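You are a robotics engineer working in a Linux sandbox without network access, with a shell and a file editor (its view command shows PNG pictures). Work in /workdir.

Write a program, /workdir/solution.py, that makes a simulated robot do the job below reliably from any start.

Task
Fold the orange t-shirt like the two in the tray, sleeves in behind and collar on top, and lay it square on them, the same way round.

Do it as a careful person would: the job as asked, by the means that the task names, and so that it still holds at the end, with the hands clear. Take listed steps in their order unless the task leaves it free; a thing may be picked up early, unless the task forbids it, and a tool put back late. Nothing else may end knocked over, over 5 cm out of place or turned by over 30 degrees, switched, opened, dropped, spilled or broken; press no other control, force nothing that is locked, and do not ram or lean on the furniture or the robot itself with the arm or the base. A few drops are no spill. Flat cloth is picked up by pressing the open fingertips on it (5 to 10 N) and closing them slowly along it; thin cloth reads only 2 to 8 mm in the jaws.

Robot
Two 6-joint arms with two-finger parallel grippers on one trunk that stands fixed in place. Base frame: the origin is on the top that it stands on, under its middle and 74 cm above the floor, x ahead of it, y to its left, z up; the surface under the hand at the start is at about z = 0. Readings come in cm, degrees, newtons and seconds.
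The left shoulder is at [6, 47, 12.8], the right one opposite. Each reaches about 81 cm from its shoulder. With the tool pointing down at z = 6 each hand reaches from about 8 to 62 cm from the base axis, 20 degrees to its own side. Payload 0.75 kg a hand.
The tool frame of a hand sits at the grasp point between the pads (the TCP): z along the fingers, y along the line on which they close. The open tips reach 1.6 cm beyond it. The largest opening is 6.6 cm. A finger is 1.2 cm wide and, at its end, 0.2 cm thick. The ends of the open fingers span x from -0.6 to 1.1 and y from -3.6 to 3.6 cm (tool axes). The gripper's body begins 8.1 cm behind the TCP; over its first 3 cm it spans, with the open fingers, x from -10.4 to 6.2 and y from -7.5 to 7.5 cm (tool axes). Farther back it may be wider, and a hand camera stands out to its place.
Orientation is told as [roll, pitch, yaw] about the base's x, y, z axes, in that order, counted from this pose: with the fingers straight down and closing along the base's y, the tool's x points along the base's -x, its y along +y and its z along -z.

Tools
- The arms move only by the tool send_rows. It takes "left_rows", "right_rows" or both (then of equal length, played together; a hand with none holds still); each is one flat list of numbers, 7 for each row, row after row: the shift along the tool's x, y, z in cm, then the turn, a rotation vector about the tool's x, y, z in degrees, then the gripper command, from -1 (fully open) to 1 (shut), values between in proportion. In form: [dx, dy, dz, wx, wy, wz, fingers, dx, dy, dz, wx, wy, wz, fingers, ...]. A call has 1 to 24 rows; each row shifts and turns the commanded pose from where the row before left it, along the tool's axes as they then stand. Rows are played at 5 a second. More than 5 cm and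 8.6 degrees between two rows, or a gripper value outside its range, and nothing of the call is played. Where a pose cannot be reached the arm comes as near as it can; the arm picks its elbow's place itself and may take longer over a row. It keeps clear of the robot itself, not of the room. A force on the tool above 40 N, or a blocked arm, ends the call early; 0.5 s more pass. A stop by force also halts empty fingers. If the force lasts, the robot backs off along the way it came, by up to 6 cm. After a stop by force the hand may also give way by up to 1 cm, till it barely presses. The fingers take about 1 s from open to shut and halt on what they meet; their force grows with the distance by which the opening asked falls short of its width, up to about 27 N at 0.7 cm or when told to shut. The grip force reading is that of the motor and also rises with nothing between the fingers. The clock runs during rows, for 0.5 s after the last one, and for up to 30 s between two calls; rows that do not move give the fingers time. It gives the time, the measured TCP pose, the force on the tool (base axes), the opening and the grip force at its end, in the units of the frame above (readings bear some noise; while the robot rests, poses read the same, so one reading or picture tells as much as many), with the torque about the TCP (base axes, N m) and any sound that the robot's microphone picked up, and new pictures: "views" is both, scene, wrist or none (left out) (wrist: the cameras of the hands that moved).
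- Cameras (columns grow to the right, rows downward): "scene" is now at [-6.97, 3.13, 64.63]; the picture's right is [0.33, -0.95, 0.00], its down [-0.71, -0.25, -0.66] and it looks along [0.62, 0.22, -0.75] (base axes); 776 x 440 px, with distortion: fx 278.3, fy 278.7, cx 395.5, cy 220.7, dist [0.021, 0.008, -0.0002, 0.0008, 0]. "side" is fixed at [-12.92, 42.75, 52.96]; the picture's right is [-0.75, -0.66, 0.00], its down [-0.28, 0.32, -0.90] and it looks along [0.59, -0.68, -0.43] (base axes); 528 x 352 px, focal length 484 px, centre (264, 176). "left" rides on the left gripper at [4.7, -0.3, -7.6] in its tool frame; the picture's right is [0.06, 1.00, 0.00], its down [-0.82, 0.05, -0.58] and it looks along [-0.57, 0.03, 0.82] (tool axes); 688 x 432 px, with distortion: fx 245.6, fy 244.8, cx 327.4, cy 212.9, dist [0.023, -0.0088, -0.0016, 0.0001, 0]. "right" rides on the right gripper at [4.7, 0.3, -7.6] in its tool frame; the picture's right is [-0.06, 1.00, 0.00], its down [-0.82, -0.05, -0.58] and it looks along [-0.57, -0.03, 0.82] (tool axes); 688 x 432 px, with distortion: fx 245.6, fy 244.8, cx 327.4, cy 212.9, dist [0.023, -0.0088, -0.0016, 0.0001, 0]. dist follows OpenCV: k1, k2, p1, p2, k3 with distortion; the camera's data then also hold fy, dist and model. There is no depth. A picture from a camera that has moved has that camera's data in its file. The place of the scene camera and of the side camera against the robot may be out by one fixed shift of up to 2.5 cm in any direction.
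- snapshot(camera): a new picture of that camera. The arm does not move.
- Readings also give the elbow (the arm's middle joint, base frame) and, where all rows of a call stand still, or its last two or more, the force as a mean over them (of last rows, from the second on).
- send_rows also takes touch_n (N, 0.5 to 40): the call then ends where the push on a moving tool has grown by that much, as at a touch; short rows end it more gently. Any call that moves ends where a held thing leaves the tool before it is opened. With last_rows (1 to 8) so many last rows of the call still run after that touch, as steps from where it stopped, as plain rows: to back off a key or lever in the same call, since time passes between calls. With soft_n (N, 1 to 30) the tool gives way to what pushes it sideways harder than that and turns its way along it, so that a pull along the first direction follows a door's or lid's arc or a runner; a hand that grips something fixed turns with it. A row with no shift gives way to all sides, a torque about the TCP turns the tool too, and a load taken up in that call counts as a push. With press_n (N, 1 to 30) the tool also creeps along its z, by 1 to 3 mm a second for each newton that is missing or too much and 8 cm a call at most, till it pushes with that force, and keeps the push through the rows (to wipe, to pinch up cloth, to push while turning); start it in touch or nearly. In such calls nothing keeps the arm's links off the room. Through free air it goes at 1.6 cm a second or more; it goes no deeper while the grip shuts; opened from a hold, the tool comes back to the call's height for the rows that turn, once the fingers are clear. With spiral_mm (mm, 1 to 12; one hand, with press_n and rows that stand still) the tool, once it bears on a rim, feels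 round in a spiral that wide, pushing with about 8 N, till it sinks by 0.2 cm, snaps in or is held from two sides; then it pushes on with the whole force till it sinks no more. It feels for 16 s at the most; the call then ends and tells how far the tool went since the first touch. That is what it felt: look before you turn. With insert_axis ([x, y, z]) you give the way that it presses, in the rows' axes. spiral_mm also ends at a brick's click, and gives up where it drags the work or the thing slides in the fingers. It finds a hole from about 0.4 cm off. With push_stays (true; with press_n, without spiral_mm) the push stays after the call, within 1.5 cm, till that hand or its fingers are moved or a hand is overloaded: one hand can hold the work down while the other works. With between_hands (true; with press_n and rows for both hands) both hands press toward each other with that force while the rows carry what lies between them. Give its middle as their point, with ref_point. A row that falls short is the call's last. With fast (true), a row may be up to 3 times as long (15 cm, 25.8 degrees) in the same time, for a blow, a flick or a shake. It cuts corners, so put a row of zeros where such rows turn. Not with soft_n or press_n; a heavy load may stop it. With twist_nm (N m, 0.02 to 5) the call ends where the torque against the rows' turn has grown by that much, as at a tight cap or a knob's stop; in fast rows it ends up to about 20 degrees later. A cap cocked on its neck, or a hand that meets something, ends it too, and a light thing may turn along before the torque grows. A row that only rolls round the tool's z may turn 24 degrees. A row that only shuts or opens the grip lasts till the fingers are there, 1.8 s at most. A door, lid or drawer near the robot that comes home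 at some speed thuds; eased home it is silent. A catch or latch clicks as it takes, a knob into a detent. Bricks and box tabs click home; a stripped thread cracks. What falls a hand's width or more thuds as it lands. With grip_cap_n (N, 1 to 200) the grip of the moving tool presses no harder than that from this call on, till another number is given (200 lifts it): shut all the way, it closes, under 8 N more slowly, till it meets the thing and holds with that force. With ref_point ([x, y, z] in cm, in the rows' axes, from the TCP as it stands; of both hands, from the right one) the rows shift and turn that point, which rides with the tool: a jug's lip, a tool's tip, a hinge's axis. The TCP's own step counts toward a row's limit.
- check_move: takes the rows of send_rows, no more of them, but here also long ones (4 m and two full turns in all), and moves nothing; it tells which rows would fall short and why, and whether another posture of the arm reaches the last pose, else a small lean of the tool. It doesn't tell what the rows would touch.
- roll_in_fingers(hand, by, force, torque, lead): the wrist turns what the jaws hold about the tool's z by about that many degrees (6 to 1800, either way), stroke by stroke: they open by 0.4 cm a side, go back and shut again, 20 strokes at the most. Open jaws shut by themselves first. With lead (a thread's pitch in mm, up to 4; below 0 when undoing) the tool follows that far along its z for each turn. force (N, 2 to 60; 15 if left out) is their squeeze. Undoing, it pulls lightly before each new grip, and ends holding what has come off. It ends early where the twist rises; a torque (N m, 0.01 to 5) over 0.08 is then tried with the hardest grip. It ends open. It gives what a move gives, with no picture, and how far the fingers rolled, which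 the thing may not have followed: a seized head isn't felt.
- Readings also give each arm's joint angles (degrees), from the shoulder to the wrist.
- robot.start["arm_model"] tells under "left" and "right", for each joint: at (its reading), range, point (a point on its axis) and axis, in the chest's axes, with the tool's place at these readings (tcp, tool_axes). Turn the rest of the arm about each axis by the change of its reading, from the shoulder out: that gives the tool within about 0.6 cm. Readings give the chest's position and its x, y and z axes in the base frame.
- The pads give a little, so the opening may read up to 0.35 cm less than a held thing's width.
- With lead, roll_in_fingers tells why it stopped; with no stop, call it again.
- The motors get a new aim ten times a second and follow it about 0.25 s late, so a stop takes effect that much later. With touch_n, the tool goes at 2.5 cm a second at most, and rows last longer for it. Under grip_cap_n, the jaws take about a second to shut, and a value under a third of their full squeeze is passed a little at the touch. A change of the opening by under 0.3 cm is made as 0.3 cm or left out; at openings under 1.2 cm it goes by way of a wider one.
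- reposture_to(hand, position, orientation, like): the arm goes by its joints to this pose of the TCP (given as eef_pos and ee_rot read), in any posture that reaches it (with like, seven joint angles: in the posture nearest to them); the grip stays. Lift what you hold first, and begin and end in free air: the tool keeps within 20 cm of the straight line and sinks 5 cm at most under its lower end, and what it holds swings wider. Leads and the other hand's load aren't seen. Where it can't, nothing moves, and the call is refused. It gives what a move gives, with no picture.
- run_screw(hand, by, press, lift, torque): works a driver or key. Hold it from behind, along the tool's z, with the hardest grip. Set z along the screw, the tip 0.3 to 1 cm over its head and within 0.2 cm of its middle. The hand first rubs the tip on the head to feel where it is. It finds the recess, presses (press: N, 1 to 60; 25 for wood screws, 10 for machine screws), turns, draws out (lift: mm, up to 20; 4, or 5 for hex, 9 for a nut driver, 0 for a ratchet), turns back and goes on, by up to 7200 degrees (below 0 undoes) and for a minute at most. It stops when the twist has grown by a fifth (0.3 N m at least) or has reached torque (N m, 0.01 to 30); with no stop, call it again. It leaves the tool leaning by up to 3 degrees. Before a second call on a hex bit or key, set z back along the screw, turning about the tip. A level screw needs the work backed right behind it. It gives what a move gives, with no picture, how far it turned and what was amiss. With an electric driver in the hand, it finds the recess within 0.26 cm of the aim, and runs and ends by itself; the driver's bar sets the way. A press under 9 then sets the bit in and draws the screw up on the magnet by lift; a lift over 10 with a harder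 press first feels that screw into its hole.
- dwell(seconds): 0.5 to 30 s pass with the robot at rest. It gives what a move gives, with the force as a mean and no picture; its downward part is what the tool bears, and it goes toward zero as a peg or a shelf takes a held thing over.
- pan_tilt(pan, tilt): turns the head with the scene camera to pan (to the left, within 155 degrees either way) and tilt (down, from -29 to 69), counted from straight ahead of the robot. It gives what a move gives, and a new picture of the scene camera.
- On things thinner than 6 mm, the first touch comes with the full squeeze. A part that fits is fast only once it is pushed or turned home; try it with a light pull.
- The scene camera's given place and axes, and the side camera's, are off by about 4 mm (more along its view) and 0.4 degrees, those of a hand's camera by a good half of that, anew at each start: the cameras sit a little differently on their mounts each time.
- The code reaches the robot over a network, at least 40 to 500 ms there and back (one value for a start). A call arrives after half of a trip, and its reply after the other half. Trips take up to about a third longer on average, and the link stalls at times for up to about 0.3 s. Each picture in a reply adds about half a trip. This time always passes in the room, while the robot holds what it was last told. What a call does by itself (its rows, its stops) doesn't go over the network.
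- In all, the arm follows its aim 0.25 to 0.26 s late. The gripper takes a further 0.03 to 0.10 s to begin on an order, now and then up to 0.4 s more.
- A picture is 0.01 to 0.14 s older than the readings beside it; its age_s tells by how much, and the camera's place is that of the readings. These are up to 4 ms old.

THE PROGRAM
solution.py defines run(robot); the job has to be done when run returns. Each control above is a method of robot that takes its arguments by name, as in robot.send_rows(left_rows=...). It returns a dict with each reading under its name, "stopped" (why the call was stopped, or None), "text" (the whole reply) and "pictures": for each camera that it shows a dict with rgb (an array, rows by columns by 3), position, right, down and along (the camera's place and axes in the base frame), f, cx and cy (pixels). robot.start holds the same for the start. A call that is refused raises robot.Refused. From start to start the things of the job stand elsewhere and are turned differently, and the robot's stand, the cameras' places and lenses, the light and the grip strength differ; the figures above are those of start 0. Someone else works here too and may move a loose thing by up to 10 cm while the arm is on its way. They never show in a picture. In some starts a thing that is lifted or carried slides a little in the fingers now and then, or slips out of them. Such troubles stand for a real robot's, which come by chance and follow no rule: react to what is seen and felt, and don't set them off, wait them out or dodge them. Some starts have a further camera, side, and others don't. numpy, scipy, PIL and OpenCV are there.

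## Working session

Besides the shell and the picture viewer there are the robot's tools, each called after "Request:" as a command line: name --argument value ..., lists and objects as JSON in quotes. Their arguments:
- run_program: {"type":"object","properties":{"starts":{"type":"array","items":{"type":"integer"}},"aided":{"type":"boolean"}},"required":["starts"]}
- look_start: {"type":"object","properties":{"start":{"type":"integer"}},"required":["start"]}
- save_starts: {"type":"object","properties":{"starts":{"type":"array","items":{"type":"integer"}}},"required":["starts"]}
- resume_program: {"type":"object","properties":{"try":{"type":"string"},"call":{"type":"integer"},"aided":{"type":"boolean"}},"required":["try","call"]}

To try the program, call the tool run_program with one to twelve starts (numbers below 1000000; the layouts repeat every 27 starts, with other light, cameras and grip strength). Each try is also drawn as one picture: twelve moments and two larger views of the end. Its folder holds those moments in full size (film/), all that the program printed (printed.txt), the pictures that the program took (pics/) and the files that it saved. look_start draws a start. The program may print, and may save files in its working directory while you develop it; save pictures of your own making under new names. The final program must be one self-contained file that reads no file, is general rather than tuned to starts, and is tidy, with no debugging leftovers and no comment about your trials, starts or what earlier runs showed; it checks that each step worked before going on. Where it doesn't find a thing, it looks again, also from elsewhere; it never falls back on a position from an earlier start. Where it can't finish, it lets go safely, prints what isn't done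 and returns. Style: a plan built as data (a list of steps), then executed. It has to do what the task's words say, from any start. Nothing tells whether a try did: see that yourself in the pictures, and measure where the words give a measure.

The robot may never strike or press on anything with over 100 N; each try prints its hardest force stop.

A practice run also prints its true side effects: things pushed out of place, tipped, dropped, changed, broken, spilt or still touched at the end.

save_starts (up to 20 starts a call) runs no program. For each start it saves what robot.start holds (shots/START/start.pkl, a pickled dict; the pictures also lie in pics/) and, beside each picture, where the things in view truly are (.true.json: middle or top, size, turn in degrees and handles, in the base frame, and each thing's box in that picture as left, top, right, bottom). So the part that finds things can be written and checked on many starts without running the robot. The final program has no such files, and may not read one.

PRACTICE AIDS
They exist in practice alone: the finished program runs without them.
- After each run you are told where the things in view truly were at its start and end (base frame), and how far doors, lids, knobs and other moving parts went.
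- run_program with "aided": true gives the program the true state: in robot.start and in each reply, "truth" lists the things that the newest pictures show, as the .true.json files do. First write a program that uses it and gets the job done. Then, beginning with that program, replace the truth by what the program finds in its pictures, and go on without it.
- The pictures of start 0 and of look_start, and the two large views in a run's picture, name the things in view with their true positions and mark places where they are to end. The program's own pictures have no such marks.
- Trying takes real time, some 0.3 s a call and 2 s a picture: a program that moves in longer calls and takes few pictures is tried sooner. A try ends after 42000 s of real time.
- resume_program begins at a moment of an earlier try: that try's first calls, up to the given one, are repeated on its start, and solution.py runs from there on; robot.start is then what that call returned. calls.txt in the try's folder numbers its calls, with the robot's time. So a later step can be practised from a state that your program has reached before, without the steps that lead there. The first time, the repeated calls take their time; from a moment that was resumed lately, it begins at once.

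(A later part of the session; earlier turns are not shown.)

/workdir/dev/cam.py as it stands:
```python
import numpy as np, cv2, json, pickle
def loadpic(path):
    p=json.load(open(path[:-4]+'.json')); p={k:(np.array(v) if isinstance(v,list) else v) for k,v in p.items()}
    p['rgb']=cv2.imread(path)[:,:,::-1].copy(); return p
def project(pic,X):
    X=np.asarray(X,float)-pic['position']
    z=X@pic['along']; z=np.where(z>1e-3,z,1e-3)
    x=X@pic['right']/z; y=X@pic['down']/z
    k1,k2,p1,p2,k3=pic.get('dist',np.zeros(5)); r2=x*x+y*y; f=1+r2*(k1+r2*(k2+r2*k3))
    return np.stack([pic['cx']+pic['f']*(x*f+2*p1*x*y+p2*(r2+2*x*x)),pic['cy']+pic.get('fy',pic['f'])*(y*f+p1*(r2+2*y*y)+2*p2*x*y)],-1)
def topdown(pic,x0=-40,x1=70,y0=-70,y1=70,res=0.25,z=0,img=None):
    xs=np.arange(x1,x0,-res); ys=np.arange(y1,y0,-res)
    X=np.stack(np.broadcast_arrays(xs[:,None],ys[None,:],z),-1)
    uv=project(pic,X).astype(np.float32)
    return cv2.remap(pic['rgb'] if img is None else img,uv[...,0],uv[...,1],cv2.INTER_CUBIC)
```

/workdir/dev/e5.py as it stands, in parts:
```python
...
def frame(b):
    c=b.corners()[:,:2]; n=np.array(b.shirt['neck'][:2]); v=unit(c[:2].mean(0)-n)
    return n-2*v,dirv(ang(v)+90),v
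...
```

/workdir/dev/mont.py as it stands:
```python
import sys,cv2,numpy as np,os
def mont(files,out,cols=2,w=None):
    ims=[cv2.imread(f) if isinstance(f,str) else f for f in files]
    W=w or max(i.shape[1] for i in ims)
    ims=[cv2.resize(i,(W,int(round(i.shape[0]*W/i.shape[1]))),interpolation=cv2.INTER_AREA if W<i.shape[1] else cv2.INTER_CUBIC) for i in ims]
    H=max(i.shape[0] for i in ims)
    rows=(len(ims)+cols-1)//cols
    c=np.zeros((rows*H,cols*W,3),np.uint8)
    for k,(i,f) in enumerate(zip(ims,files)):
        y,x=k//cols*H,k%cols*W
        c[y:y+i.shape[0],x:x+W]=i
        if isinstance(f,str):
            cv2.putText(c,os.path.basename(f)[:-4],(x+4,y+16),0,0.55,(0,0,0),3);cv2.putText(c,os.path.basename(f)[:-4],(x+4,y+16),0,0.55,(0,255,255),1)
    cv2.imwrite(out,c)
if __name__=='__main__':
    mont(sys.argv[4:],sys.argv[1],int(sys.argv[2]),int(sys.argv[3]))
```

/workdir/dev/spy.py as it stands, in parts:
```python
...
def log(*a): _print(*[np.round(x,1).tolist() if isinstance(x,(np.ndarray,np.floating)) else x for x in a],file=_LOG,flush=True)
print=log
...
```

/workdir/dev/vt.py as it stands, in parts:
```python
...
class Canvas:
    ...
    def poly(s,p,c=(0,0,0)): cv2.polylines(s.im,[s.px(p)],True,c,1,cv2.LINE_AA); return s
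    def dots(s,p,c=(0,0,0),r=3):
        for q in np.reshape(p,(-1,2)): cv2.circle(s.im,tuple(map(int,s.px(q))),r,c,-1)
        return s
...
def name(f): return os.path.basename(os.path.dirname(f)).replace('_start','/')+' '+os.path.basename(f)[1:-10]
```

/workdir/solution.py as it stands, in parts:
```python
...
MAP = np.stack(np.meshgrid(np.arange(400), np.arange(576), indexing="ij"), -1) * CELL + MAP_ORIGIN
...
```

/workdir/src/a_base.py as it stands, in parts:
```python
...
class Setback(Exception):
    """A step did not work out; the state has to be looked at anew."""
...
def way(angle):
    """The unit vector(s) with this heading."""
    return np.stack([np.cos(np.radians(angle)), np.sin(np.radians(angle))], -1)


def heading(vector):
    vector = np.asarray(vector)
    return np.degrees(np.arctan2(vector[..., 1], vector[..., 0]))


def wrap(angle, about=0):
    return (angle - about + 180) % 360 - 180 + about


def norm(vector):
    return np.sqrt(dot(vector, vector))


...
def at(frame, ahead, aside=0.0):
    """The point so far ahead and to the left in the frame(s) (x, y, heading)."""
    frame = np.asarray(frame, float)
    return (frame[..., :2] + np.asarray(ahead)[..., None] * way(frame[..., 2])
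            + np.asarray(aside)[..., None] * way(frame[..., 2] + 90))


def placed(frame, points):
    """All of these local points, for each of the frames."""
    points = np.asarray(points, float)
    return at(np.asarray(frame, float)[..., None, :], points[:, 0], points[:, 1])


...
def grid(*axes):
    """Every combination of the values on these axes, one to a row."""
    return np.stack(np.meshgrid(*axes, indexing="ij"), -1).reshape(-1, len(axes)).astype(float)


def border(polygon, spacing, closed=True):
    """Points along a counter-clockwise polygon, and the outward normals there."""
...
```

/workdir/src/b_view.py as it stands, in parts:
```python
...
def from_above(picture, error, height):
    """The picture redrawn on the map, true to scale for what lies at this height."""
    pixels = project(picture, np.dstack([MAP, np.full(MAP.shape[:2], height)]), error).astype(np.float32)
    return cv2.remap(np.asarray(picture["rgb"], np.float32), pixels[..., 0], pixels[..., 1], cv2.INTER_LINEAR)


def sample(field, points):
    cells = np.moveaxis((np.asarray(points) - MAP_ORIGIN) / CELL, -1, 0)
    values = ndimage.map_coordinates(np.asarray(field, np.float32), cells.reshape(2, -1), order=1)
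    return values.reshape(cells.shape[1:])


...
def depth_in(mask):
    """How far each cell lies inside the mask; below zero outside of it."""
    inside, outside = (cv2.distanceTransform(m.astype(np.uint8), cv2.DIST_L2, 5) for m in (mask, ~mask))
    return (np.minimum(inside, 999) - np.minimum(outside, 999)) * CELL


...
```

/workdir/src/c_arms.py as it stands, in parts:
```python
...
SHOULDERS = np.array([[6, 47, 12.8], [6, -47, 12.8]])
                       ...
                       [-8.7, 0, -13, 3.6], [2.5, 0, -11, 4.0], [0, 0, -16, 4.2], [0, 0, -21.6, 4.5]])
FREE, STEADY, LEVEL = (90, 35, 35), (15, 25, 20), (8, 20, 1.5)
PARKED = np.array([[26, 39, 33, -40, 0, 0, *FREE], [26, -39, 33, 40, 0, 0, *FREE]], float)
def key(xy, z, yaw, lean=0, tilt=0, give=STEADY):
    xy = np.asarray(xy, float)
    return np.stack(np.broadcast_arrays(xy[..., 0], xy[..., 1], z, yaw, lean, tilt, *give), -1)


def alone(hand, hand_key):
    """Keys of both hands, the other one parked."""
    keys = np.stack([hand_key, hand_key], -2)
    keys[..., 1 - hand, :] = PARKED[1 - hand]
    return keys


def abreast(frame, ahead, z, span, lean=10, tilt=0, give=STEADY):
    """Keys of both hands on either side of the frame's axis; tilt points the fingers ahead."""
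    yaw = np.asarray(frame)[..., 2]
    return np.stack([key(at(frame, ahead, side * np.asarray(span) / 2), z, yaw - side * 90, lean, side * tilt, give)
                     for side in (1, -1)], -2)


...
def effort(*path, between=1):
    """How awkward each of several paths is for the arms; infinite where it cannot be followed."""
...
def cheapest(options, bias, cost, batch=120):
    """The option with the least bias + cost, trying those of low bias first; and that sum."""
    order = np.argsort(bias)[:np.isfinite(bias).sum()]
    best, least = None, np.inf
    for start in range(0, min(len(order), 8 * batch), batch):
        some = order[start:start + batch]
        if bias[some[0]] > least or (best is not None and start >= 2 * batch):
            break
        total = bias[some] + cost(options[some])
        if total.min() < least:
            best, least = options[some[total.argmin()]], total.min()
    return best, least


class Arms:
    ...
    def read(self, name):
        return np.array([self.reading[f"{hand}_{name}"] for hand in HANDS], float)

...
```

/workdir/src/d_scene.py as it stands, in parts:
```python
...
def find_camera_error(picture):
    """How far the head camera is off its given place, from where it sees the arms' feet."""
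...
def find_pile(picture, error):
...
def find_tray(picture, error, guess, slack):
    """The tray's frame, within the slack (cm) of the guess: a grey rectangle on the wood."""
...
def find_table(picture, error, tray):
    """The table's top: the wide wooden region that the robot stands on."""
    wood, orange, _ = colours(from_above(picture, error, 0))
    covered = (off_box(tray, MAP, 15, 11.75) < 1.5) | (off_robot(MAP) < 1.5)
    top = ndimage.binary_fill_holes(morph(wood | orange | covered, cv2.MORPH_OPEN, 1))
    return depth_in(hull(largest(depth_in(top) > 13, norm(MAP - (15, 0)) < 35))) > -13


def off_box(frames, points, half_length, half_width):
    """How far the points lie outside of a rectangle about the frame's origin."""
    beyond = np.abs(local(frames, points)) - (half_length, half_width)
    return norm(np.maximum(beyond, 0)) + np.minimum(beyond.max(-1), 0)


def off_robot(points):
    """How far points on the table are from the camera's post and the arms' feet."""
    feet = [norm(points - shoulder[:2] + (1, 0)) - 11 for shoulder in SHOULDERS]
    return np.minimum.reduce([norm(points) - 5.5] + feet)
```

View /workdir/tmp/m.png

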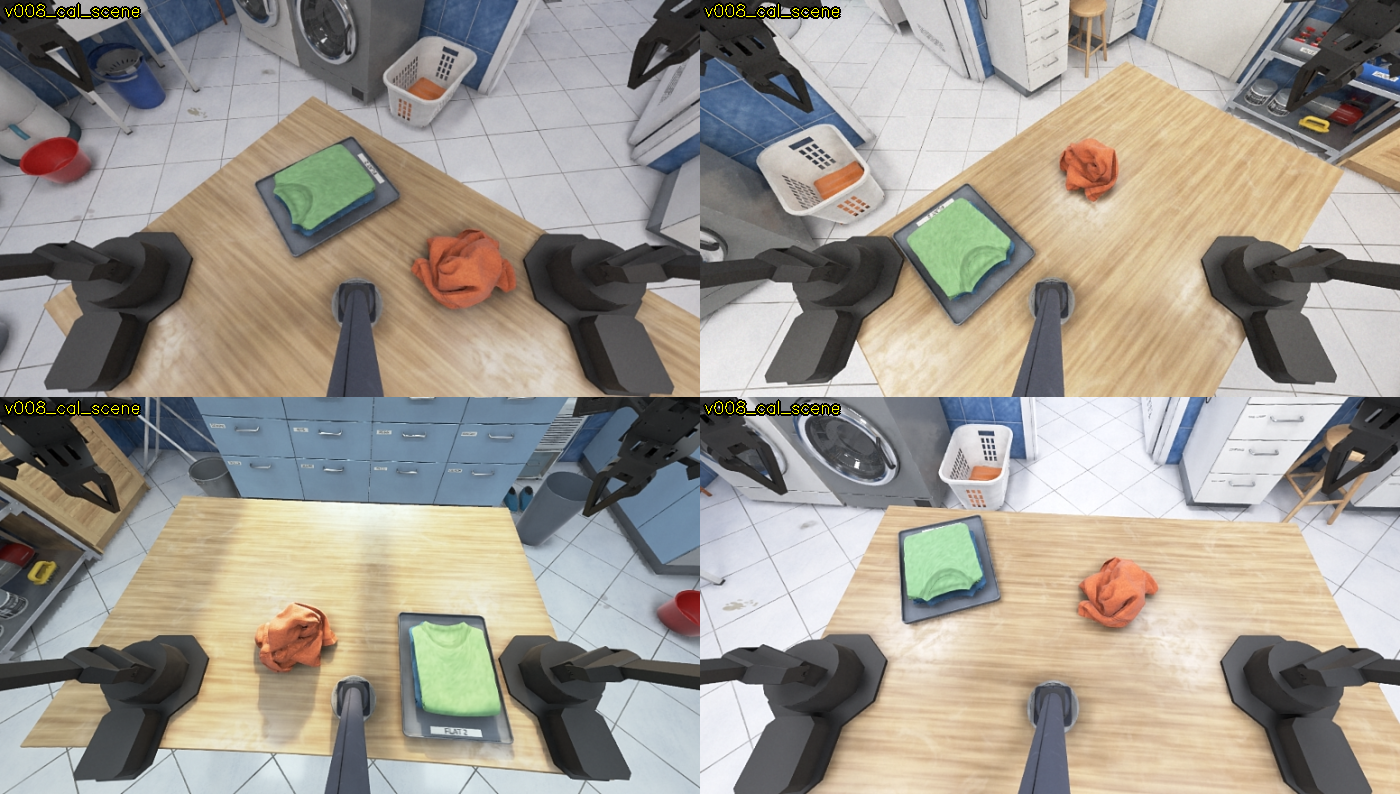

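```bash
cd /workdir; cat > src/f_paths.py <<'E'
# ---------------------------------------------------------------- paths of the hands
# Each function gives the keys of one movement, for one frame or for many at once. A pair's frame
# lies between the two hands, and its side is 1 or -1 as the cloth is to lie ahead of them or behind.

HEM_SPAN, FOLD_SPAN, SIDE_SPAN = 27.5, 26.5, 15.0
SIDE_U, SHOULDER_GRIP_V = 9.3, 5.5


def raised(keys, height):
    """These keys so much higher, except for a hand that is parked."""
    keys = keys.copy()
    keys[..., 2] += height * (keys != PARKED).any(-1)
    return keys


def outward(hand, points):
    return heading(points - SHOULDERS[hand, :2])


def pair_frame(left, right):
    return np.r_[(left + right) / 2, wrap(heading(left - right) - 90)]


def crosswise(frame, ahead, collar):
    """The frame of a pair of hands that stand along a shirt; collar is 1 with the left hand at that end, else -1."""
    return np.concatenate([at(frame, ahead), wrap(frame[..., 2:3] + 90 * collar)], -1)


def trailing(hand, frame, side):
    """One hand lays the hanging shirt along the frame's axis, and its last 30 cm off to the side."""
    stops = ((at(frame, -30), 53, 45), (at(frame, 0), 31, 15), (at(frame, 0, 29 * side), 1.5, 0))
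    return [alone(hand, key(point, z, outward(hand, point), lean, give=FREE)) for point, z, lean in stops]


def spreading(frame, side, length, span):
    """Both hands hang the shirt up by two corners and draw it out over this length."""
    return [abreast(frame, side * ahead, z, span, 10, side * tilt, give) for ahead, z, tilt, give in
            ((length - 4, 50, 0, LOOSE), (length, 42, 0, LOOSE), (4, 4, 10, STEADY), (0, 1.2, 20, STEADY))]


def halving(frame, side, span):
    """Both hands hang the shirt up by the line of its fold and lay it down, the collar to that side."""
    return [abreast(frame, side * ahead, z, span, 10, side * tilt) for ahead, z, tilt in
            ((24, 26, 0), (22, 21, 0), (0, 1.8, 35))]


def zigzag(frame, side, span):
    """Both hands lay the far side on the pile, turn back over it and end with the held side tucked under."""
    return [abreast(frame, side * ahead, PILE_TOP + z, span, 22, side * tilt, CLOSE) for ahead, z, tilt in
            ((-6.5, 33, 0), (10, 18, 0), (0, 10, 18), (-8, 2.5, 35))]


def tray_route(start, goal, delay):
    """Frames of the tray on its way; with a delay above 1 it turns late, below 1 early."""
    turn = wrap(goal[..., 2:3] - start[2])
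    return [np.concatenate([start[:2] + share * (goal[..., :2] - start[:2]),
                            start[2] + turn * share ** np.asarray(delay)[..., None]], -1)
            for share in np.linspace(0, 1, 6)]


def hauling(hand, route, rim, flip):
    """One hand leads the tray by the middle of the rim that faces this way."""
    reach, yaw = np.where(rim % 180 == 0, 14.85, 11.6), route[0][..., 2] + rim + 90 * flip
    yaw = wrap(yaw, outward(hand, route[0][..., :2])) - route[0][..., 2]
    return [alone(hand, key(frame[..., :2] + reach[..., None] * way(frame[..., 2] + rim), 0.3,
                            frame[..., 2] + yaw, 0, 10 * flip, (2, 8, 5))) for frame in route]


# ---------------------------------------------------------------- choosing places

FLAT_OUTLINE = border([(-2, -15), (22, -15), (30, -23), (41, -14), (41, 14), (30, 23), (22, 15), (-2, 15)], 6)[0]
HALVED_OUTLINE = border([(-2, -15), (11, -23), (22, -14), (22, 14), (11, 23), (-2, 15)], 5)[0]
TRAILED_OUTLINE = border([(-27, -4), (4, -7), (4, 31), (-4, 31), (-27, 5)], 6)[0]
TRAY_RIM = border(TRAY_OUTLINE, 4)[0]
WORK_SPOT = np.array([30.0, 0.0])


def crowding(room, frames, outline, mirror=(1, 1), margin=2.0):
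    """A penalty for each frame in which the outline comes too near the edge of the free room."""
    points = outline * np.stack(np.broadcast_arrays(*mirror), -1)[..., None, :]
    free = sample(room, at(frames[..., None, :3], points[..., 0], points[..., 1]))
    return (np.maximum(margin - free, 0) ** 2).sum(-1)


def best_of(candidates, what):
    """The cheapest of several (cost, choice) pairs."""
    cost, choice = min(candidates, key=lambda candidate: candidate[0])
    if not np.isfinite(cost):
        raise Setback(f"the arms have no way to {what}")
    return choice


def place_trail(room, hand):
    options = grid(range(14, 52, 4), range(-36, 37, 4), range(-180, 180, 20), (1, -1))
    hem = at(options, 0, 15 * options[:, 3])
    bias = (crowding(room, options, TRAILED_OUTLINE, (1, options[:, 3])) + (hem[:, 1] / 6) ** 2
            + (norm(at(options, -10, 10 * options[:, 3]) - WORK_SPOT) / 6) ** 2 + 4 * way(options[:, 2])[:, 1] ** 2)
    return cheapest(options, bias, lambda some: effort(*trailing(hand, some, some[:, 3])))


def place_spread(room, sides, span):
    options = grid(range(6, 58, 3), range(-30, 31, 4), range(-75, 76, 15), sides, (42, 46, 50))
    middle = at(options, 20 * options[:, 3])
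    options = options[norm(middle - WORK_SPOT) < 22]
    bias = (crowding(room, options, FLAT_OUTLINE, (options[:, 3], 1), 1.0) + 1.5 * (50 - options[:, 4])
            + (at(options, 20 * options[:, 3])[:, 1] / 7) ** 2 + (options[:, 2] / 35) ** 2)
    return cheapest(options, bias, lambda some: effort(*spreading(some, some[:, 3], some[:, 4], span)))


def place_halved(room, side, collar, span):
    options = grid(range(10, 50, 3), range(-32, 33, 3), range(-90, 91, 15))
    shirts = np.c_[at(options, side * FOLD_V), options[:, 2] + 90 + 90 * side]
    options = np.c_[options, crosswise(shirts, SHOULDER_GRIP_V + SIDE_SPAN / 2, collar)]
    options = options[np.abs(options[:, 5]) < 70]
    bias = (crowding(room, options, HALVED_OUTLINE, (side, 1), 3.0) + (norm(options[:, 3:5] - WORK_SPOT) / 8) ** 2
            + (options[:, 2] / 60) ** 2 + (options[:, 5] / 40) ** 2)

    def cost(some):
        later = [effort(abreast(some[:, 3:], ahead, 0, SIDE_SPAN, 22, 0, LEVEL)) for ahead in (SIDE_U, -SIDE_U)]
        return effort(*halving(some, side, span)) + np.minimum(*later) + np.maximum(*later).clip(0, 30) / 3

    return cheapest(options, bias, cost)


def laying_effort(piles, collar):
    """How awkward it is to lay the shirt on piles that lie like these, from the better side and the worse."""
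    efforts = [effort(*zigzag(crosswise(piles, 1.6, collar), side, SIDE_SPAN)) for side in (1, -1)]
    return np.minimum(*efforts) + np.maximum(*efforts).clip(0, 30) / 3


def place_tray(room, tray, collar):
    options = grid(range(22, 40, 3), range(-26, 27, 4), np.arange(-60, 61, 10) - 90 * collar)
    bias = (5 * crowding(room, options, TRAY_RIM) + (norm(options[:, :2] - tray[:2]) / 5) ** 2
            + (wrap(options[:, 2] - tray[2]) / 22) ** 2 + np.maximum(20 - np.abs(options[:, 1]), 0))
    return cheapest(options, bias, lambda some: laying_effort(some, collar), batch=40)


def choose_haul(room, hand, tray, goal):
    def route(some):
        return tray_route(tray, np.tile(goal, (len(some), 1)), some[:, 2])

    options = grid((0, 90, 180, 270), (1, -1), (0.4, 1, 2.5))
    pushed = np.maximum(-way(tray[2] + options[:, 0]) @ (goal - tray)[:2], 0)
    bias = sum(5 * crowding(room, frames, TRAY_RIM, margin=1.0) for frames in route(options)[1:-1])
    bias += np.abs(np.log(options[:, 2])) + pushed / 10 + 6 * (options[:, 0] == 180)
    cost, option = cheapest(options, bias, lambda some: effort(*hauling(hand, route(some), *some.T[:2]), between=0))
    return cost, hauling(hand, tray_route(tray, goal, option[2]), *option[:2])


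E
python3 - <<'E'
import re
p='src/c_arms.py'; s=open(p).read()
s=s.replace('''FREE, STEADY, LEVEL = (90, 35, 35), (15, 25, 20), (8, 20, 1.5)''','''FREE, LOOSE, STEADY, CLOSE, LEVEL = (90, 35, 35), (25, 35, 35), (15, 25, 20), (8, 20, 12), (8, 20, 1.5)''')
s=s.replace('''"""The option with the least bias + cost, trying those of low bias first; and that sum."""''','''"""The least bias + cost and the option that has it, trying those of low bias first."""''')
s=s.replace('''    order = np.argsort(bias)[:np.isfinite(bias).sum()]
    best, least = None, np.inf''','''    order = np.argsort(bias)
    least, best = np.inf, options[order[0]]''')
s=s.replace("(best is not None and start >= 2 * batch)","(np.isfinite(least) and start >= 2 * batch)")
s=s.replace('''            best, least = options[some[total.argmin()]], total.min()
    return best, least''','''            least, best = total.min(), options[some[total.argmin()]]
    return least, best''')
open(p,'w').write(s)
E
cat > tmp/pl.py <<'E'
exec(open('dev/vt.py').read())
ims=[]
for s in (2,5,8,10,19,21,3,13,26):
    f=f'runs/023_start{s}/v008_cal_scene.png'; p=loadpic(f); err=find_camera_error(p); pile=find_pile(p,err); tray=find_tray(p,err,pile,3.2); table=find_table(p,err,tray)
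    clear=np.minimum(depth_in(table),off_robot(MAP)); room=np.minimum(clear,off_box(tray,MAP,15,11.75))
    c=Canvas(from_above(p,err,0),-12,72,-55,60,4.5,name(f)); out=[]
    def T(tag,fn):
        t=time.time(); r=fn(); out.append(f'{tag} {r[0]:.0f} {np.round(r[1][:5]).astype(int).tolist() if isinstance(r[1],np.ndarray) else ""} {time.time()-t:.1f}s'); return r
    for h in (0,1):
        cost,o=T(f'trail{h}',lambda:place_trail(room,h)); c.poly(np.array([k[h,:2] for k in trailing(h,o,o[3])]),((255,0,0),(255,0,255))[h])
    for sd in (1,-1):
        cost,o=T(f'spread{sd}',lambda:place_spread(room,[sd],27.5)); c.poly(placed(o,FLAT_OUTLINE*(sd,1)),(0,0,255) if sd>0 else (0,120,0))
    r=[(T(f'tray{k}',lambda:place_tray(clear,tray,k)),k) for k in (1,-1)]; (cost,berth),k=min(r,key=lambda x:x[0][0])
    c.poly(placed(berth,TRAY_OUTLINE),(0,0,0)); c.dots(at(berth,-12))
    room2=np.minimum.reduce([clear]+[off_box(fr,MAP,15,11.75) for fr in tray_route(tray,berth,1)[::5]])
    for sd in (1,-1):
        cost,o=T(f'half{sd}',lambda:place_halved(room2,sd,k,26.5)); c.poly(placed(o,HALVED_OUTLINE*(sd,1)),(255,255,255))
    for h in (0,1):
        for a,b in ((tray,berth),(berth,tray)):
            cost,path=T(f'haul{h}',lambda:choose_haul(clear,h,a,b))
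            if np.isfinite(cost): c.dots(np.array([k[h,:2] for k in path]),((255,0,0),(255,0,255))[h],2)
    print(s,' | '.join(out)); ims.append(c.im)
mont(ims,'tmp/m.png',3)
E
python3 tmp/pl.py
```

```text
2 trail0 2 [18, 8, -180, 1] 0.1s | trail1 1 [18, -16, -180, -1] 0.1s | spread1 18 [9, -6, 0, 1, 46] 0.2s | spread-1 4 [57, -6, 0, -1, 50] 0.1s | tray1 29 [31, 22, -80] 0.2s | tray-1 20 [31, 22, 60] 0.2s | half1 21 [13, -8, -45, 20, -15] 0.3s | half-1 10 [34, -2, 60, 29, -10] 0.1s | haul0 0  0.0s | haul0 0  0.0s | haul1 123  0.0s | haul1 124  0.0s
5 trail0 1 [18, 12, -180, 1] 0.1s | trail1 1 [18, -12, -180, -1] 0.1s | spread1 21 [12, 10, -15, 1, 50] 0.2s | spread-1 2 [54, 2, 0, -1, 50] 0.2s | tray1 47 [31, 26, -90] 0.2s | tray-1 40 [31, 22, 60] 0.2s | half1 21 [13, -8, -45, 20, -15] 0.3s | half-1 10 [34, -2, 60, 29, -10] 0.3s | haul0 0  0.0s | haul0 0  0.0s | haul1 inf  0.0s | haul1 inf  0.0s
8 trail0 2 [30, -12, -40, 1] 0.1s | trail1 1 [18, -16, -180, -1] 0.1s | spread1 19 [9, -6, 0, 1, 46] 0.2s | spread-1 4 [30, -2, -15, -1, 50] 0.1s | tray1 38 [28, 22, -70] 0.2s | tray-1 16 [31, 22, 60] 0.2s | half1 21 [13, -8, -45, 20, -15] 0.3s | half-1 10 [34, -2, 60, 29, -10] 0.1s | haul0 0  0.0s | haul0 0  0.0s | haul1 55  0.0s | haul1 57  0.0s
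10 trail0 3 [18, -12, -160, -1] 0.1s | trail1 2 [22, -16, -160, -1] 0.1s | spread1 23 [9, -18, 15, 1, 50] 0.2s | spread-1 5 [30, -6, -15, -1, 50] 0.1s | tray1 18 [25, 22, -80] 0.2s | tray-1 21 [28, 22, 60] 0.2s | half1 10 [22, -23, 60, 27, -15] 0.1s | half-1 10 [37, -20, -30, 29, -15] 0.2s | haul0 0  0.0s | haul0 0  0.0s | haul1 24  0.0s | haul1 24  0.0s
19 trail0 1 [18, 12, -180, 1] 0.1s | trail1 1 [18, -12, -180, -1] 0.1s | spread1 16 [9, -2, 0, 1, 46] 0.2s | spread-1 2 [54, -2, 0, -1, 50] 0.2s | tray1 35 [31, 22, -80] 0.2s | tray-1 27 [31, 22, 60] 0.2s | half1 21 [13, -8, -45, 20, -15] 0.3s | half-1 10 [34, -2, 60, 29, -10] 0.3s | haul0 0  0.0s | haul0 0  0.0s | haul1 inf  0.0s | haul1 inf  0.0s
21 trail0 1 [18, 12, -180, 1] 0.1s | trail1 1 [18, -12, -180, -1] 0.1s | spread1 18 [9, -6, 0, 1, 46] 0.3s | spread-1 5 [33, -6, -15, -1, 50] 0.1s | tray1 24 [25, 22, -80] 0.2s | tray-1 24 [28, 22, 60] 0.2s | half1 23 [13, -8, -45, 20, -15] 0.2s | half-1 12 [34, -8, 45, 27, -15] 0.2s | haul0 0  0.0s | haul0 0  0.0s | haul1 116  0.0s | haul1 116  0.0s
3 trail0 75 [14, 0, -20, -1] 0.1s | trail1 36 [14, -32, -140, -1] 0.1s | spread1 50 [9, 2, 15, 1, 46] 0.3s | spread-1 27 [48, 14, 15, -1, 50] 0.1s | tray1 11 [25, 14, -80] 0.2s | tray-1 35 [28, 14, 50] 0.2s | half1 283 [19, 4, 30, 27, 9] 0.2s | half-1 172 [16, -26, -75, 14, -17] 0.2s | haul0 0  0.0s | haul0 0  0.0s | haul1 0  0.0s | haul1 0  0.0s
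13 trail0 2 [34, -12, -20, 1] 0.1s | trail1 1 [38, -12, 0, 1] 0.1s | spread1 23 [9, -18, 15, 1, 50] 0.3s | spread-1 4 [57, -6, 0, -1, 50] 0.1s | tray1 38 [22, 18, -70] 0.1s | tray-1 13 [22, 18, 70] 0.1s | half1 21 [31, -2, -30, 39, -7] 0.3s | half-1 18 [31, -5, 75, 29, -14] 0.3s | haul0 0  0.0s | haul0 0  0.0s | haul1 27  0.0s | haul1 28  0.0s
26 trail0 1 [38, 12, 0, -1] 0.1s | trail1 2 [34, 12, 20, -1] 0.1s | spread1 18 [6, 6, 0, 1, 50] 0.3s | spread-1 4 [57, 6, 0, -1, 50] 0.1s | tray1 31 [22, -18, -110] 0.2s | tray-1 25 [25, -22, 120] 0.2s | half1 10 [22, 22, -60, 27, 14] 0.3s | half-1 12 [46, 16, 30, 38, 11] 0.3s | haul0 20  0.0s | haul0 20  0.0s | haul1 0  0.0s | haul1 0  0.0s
```

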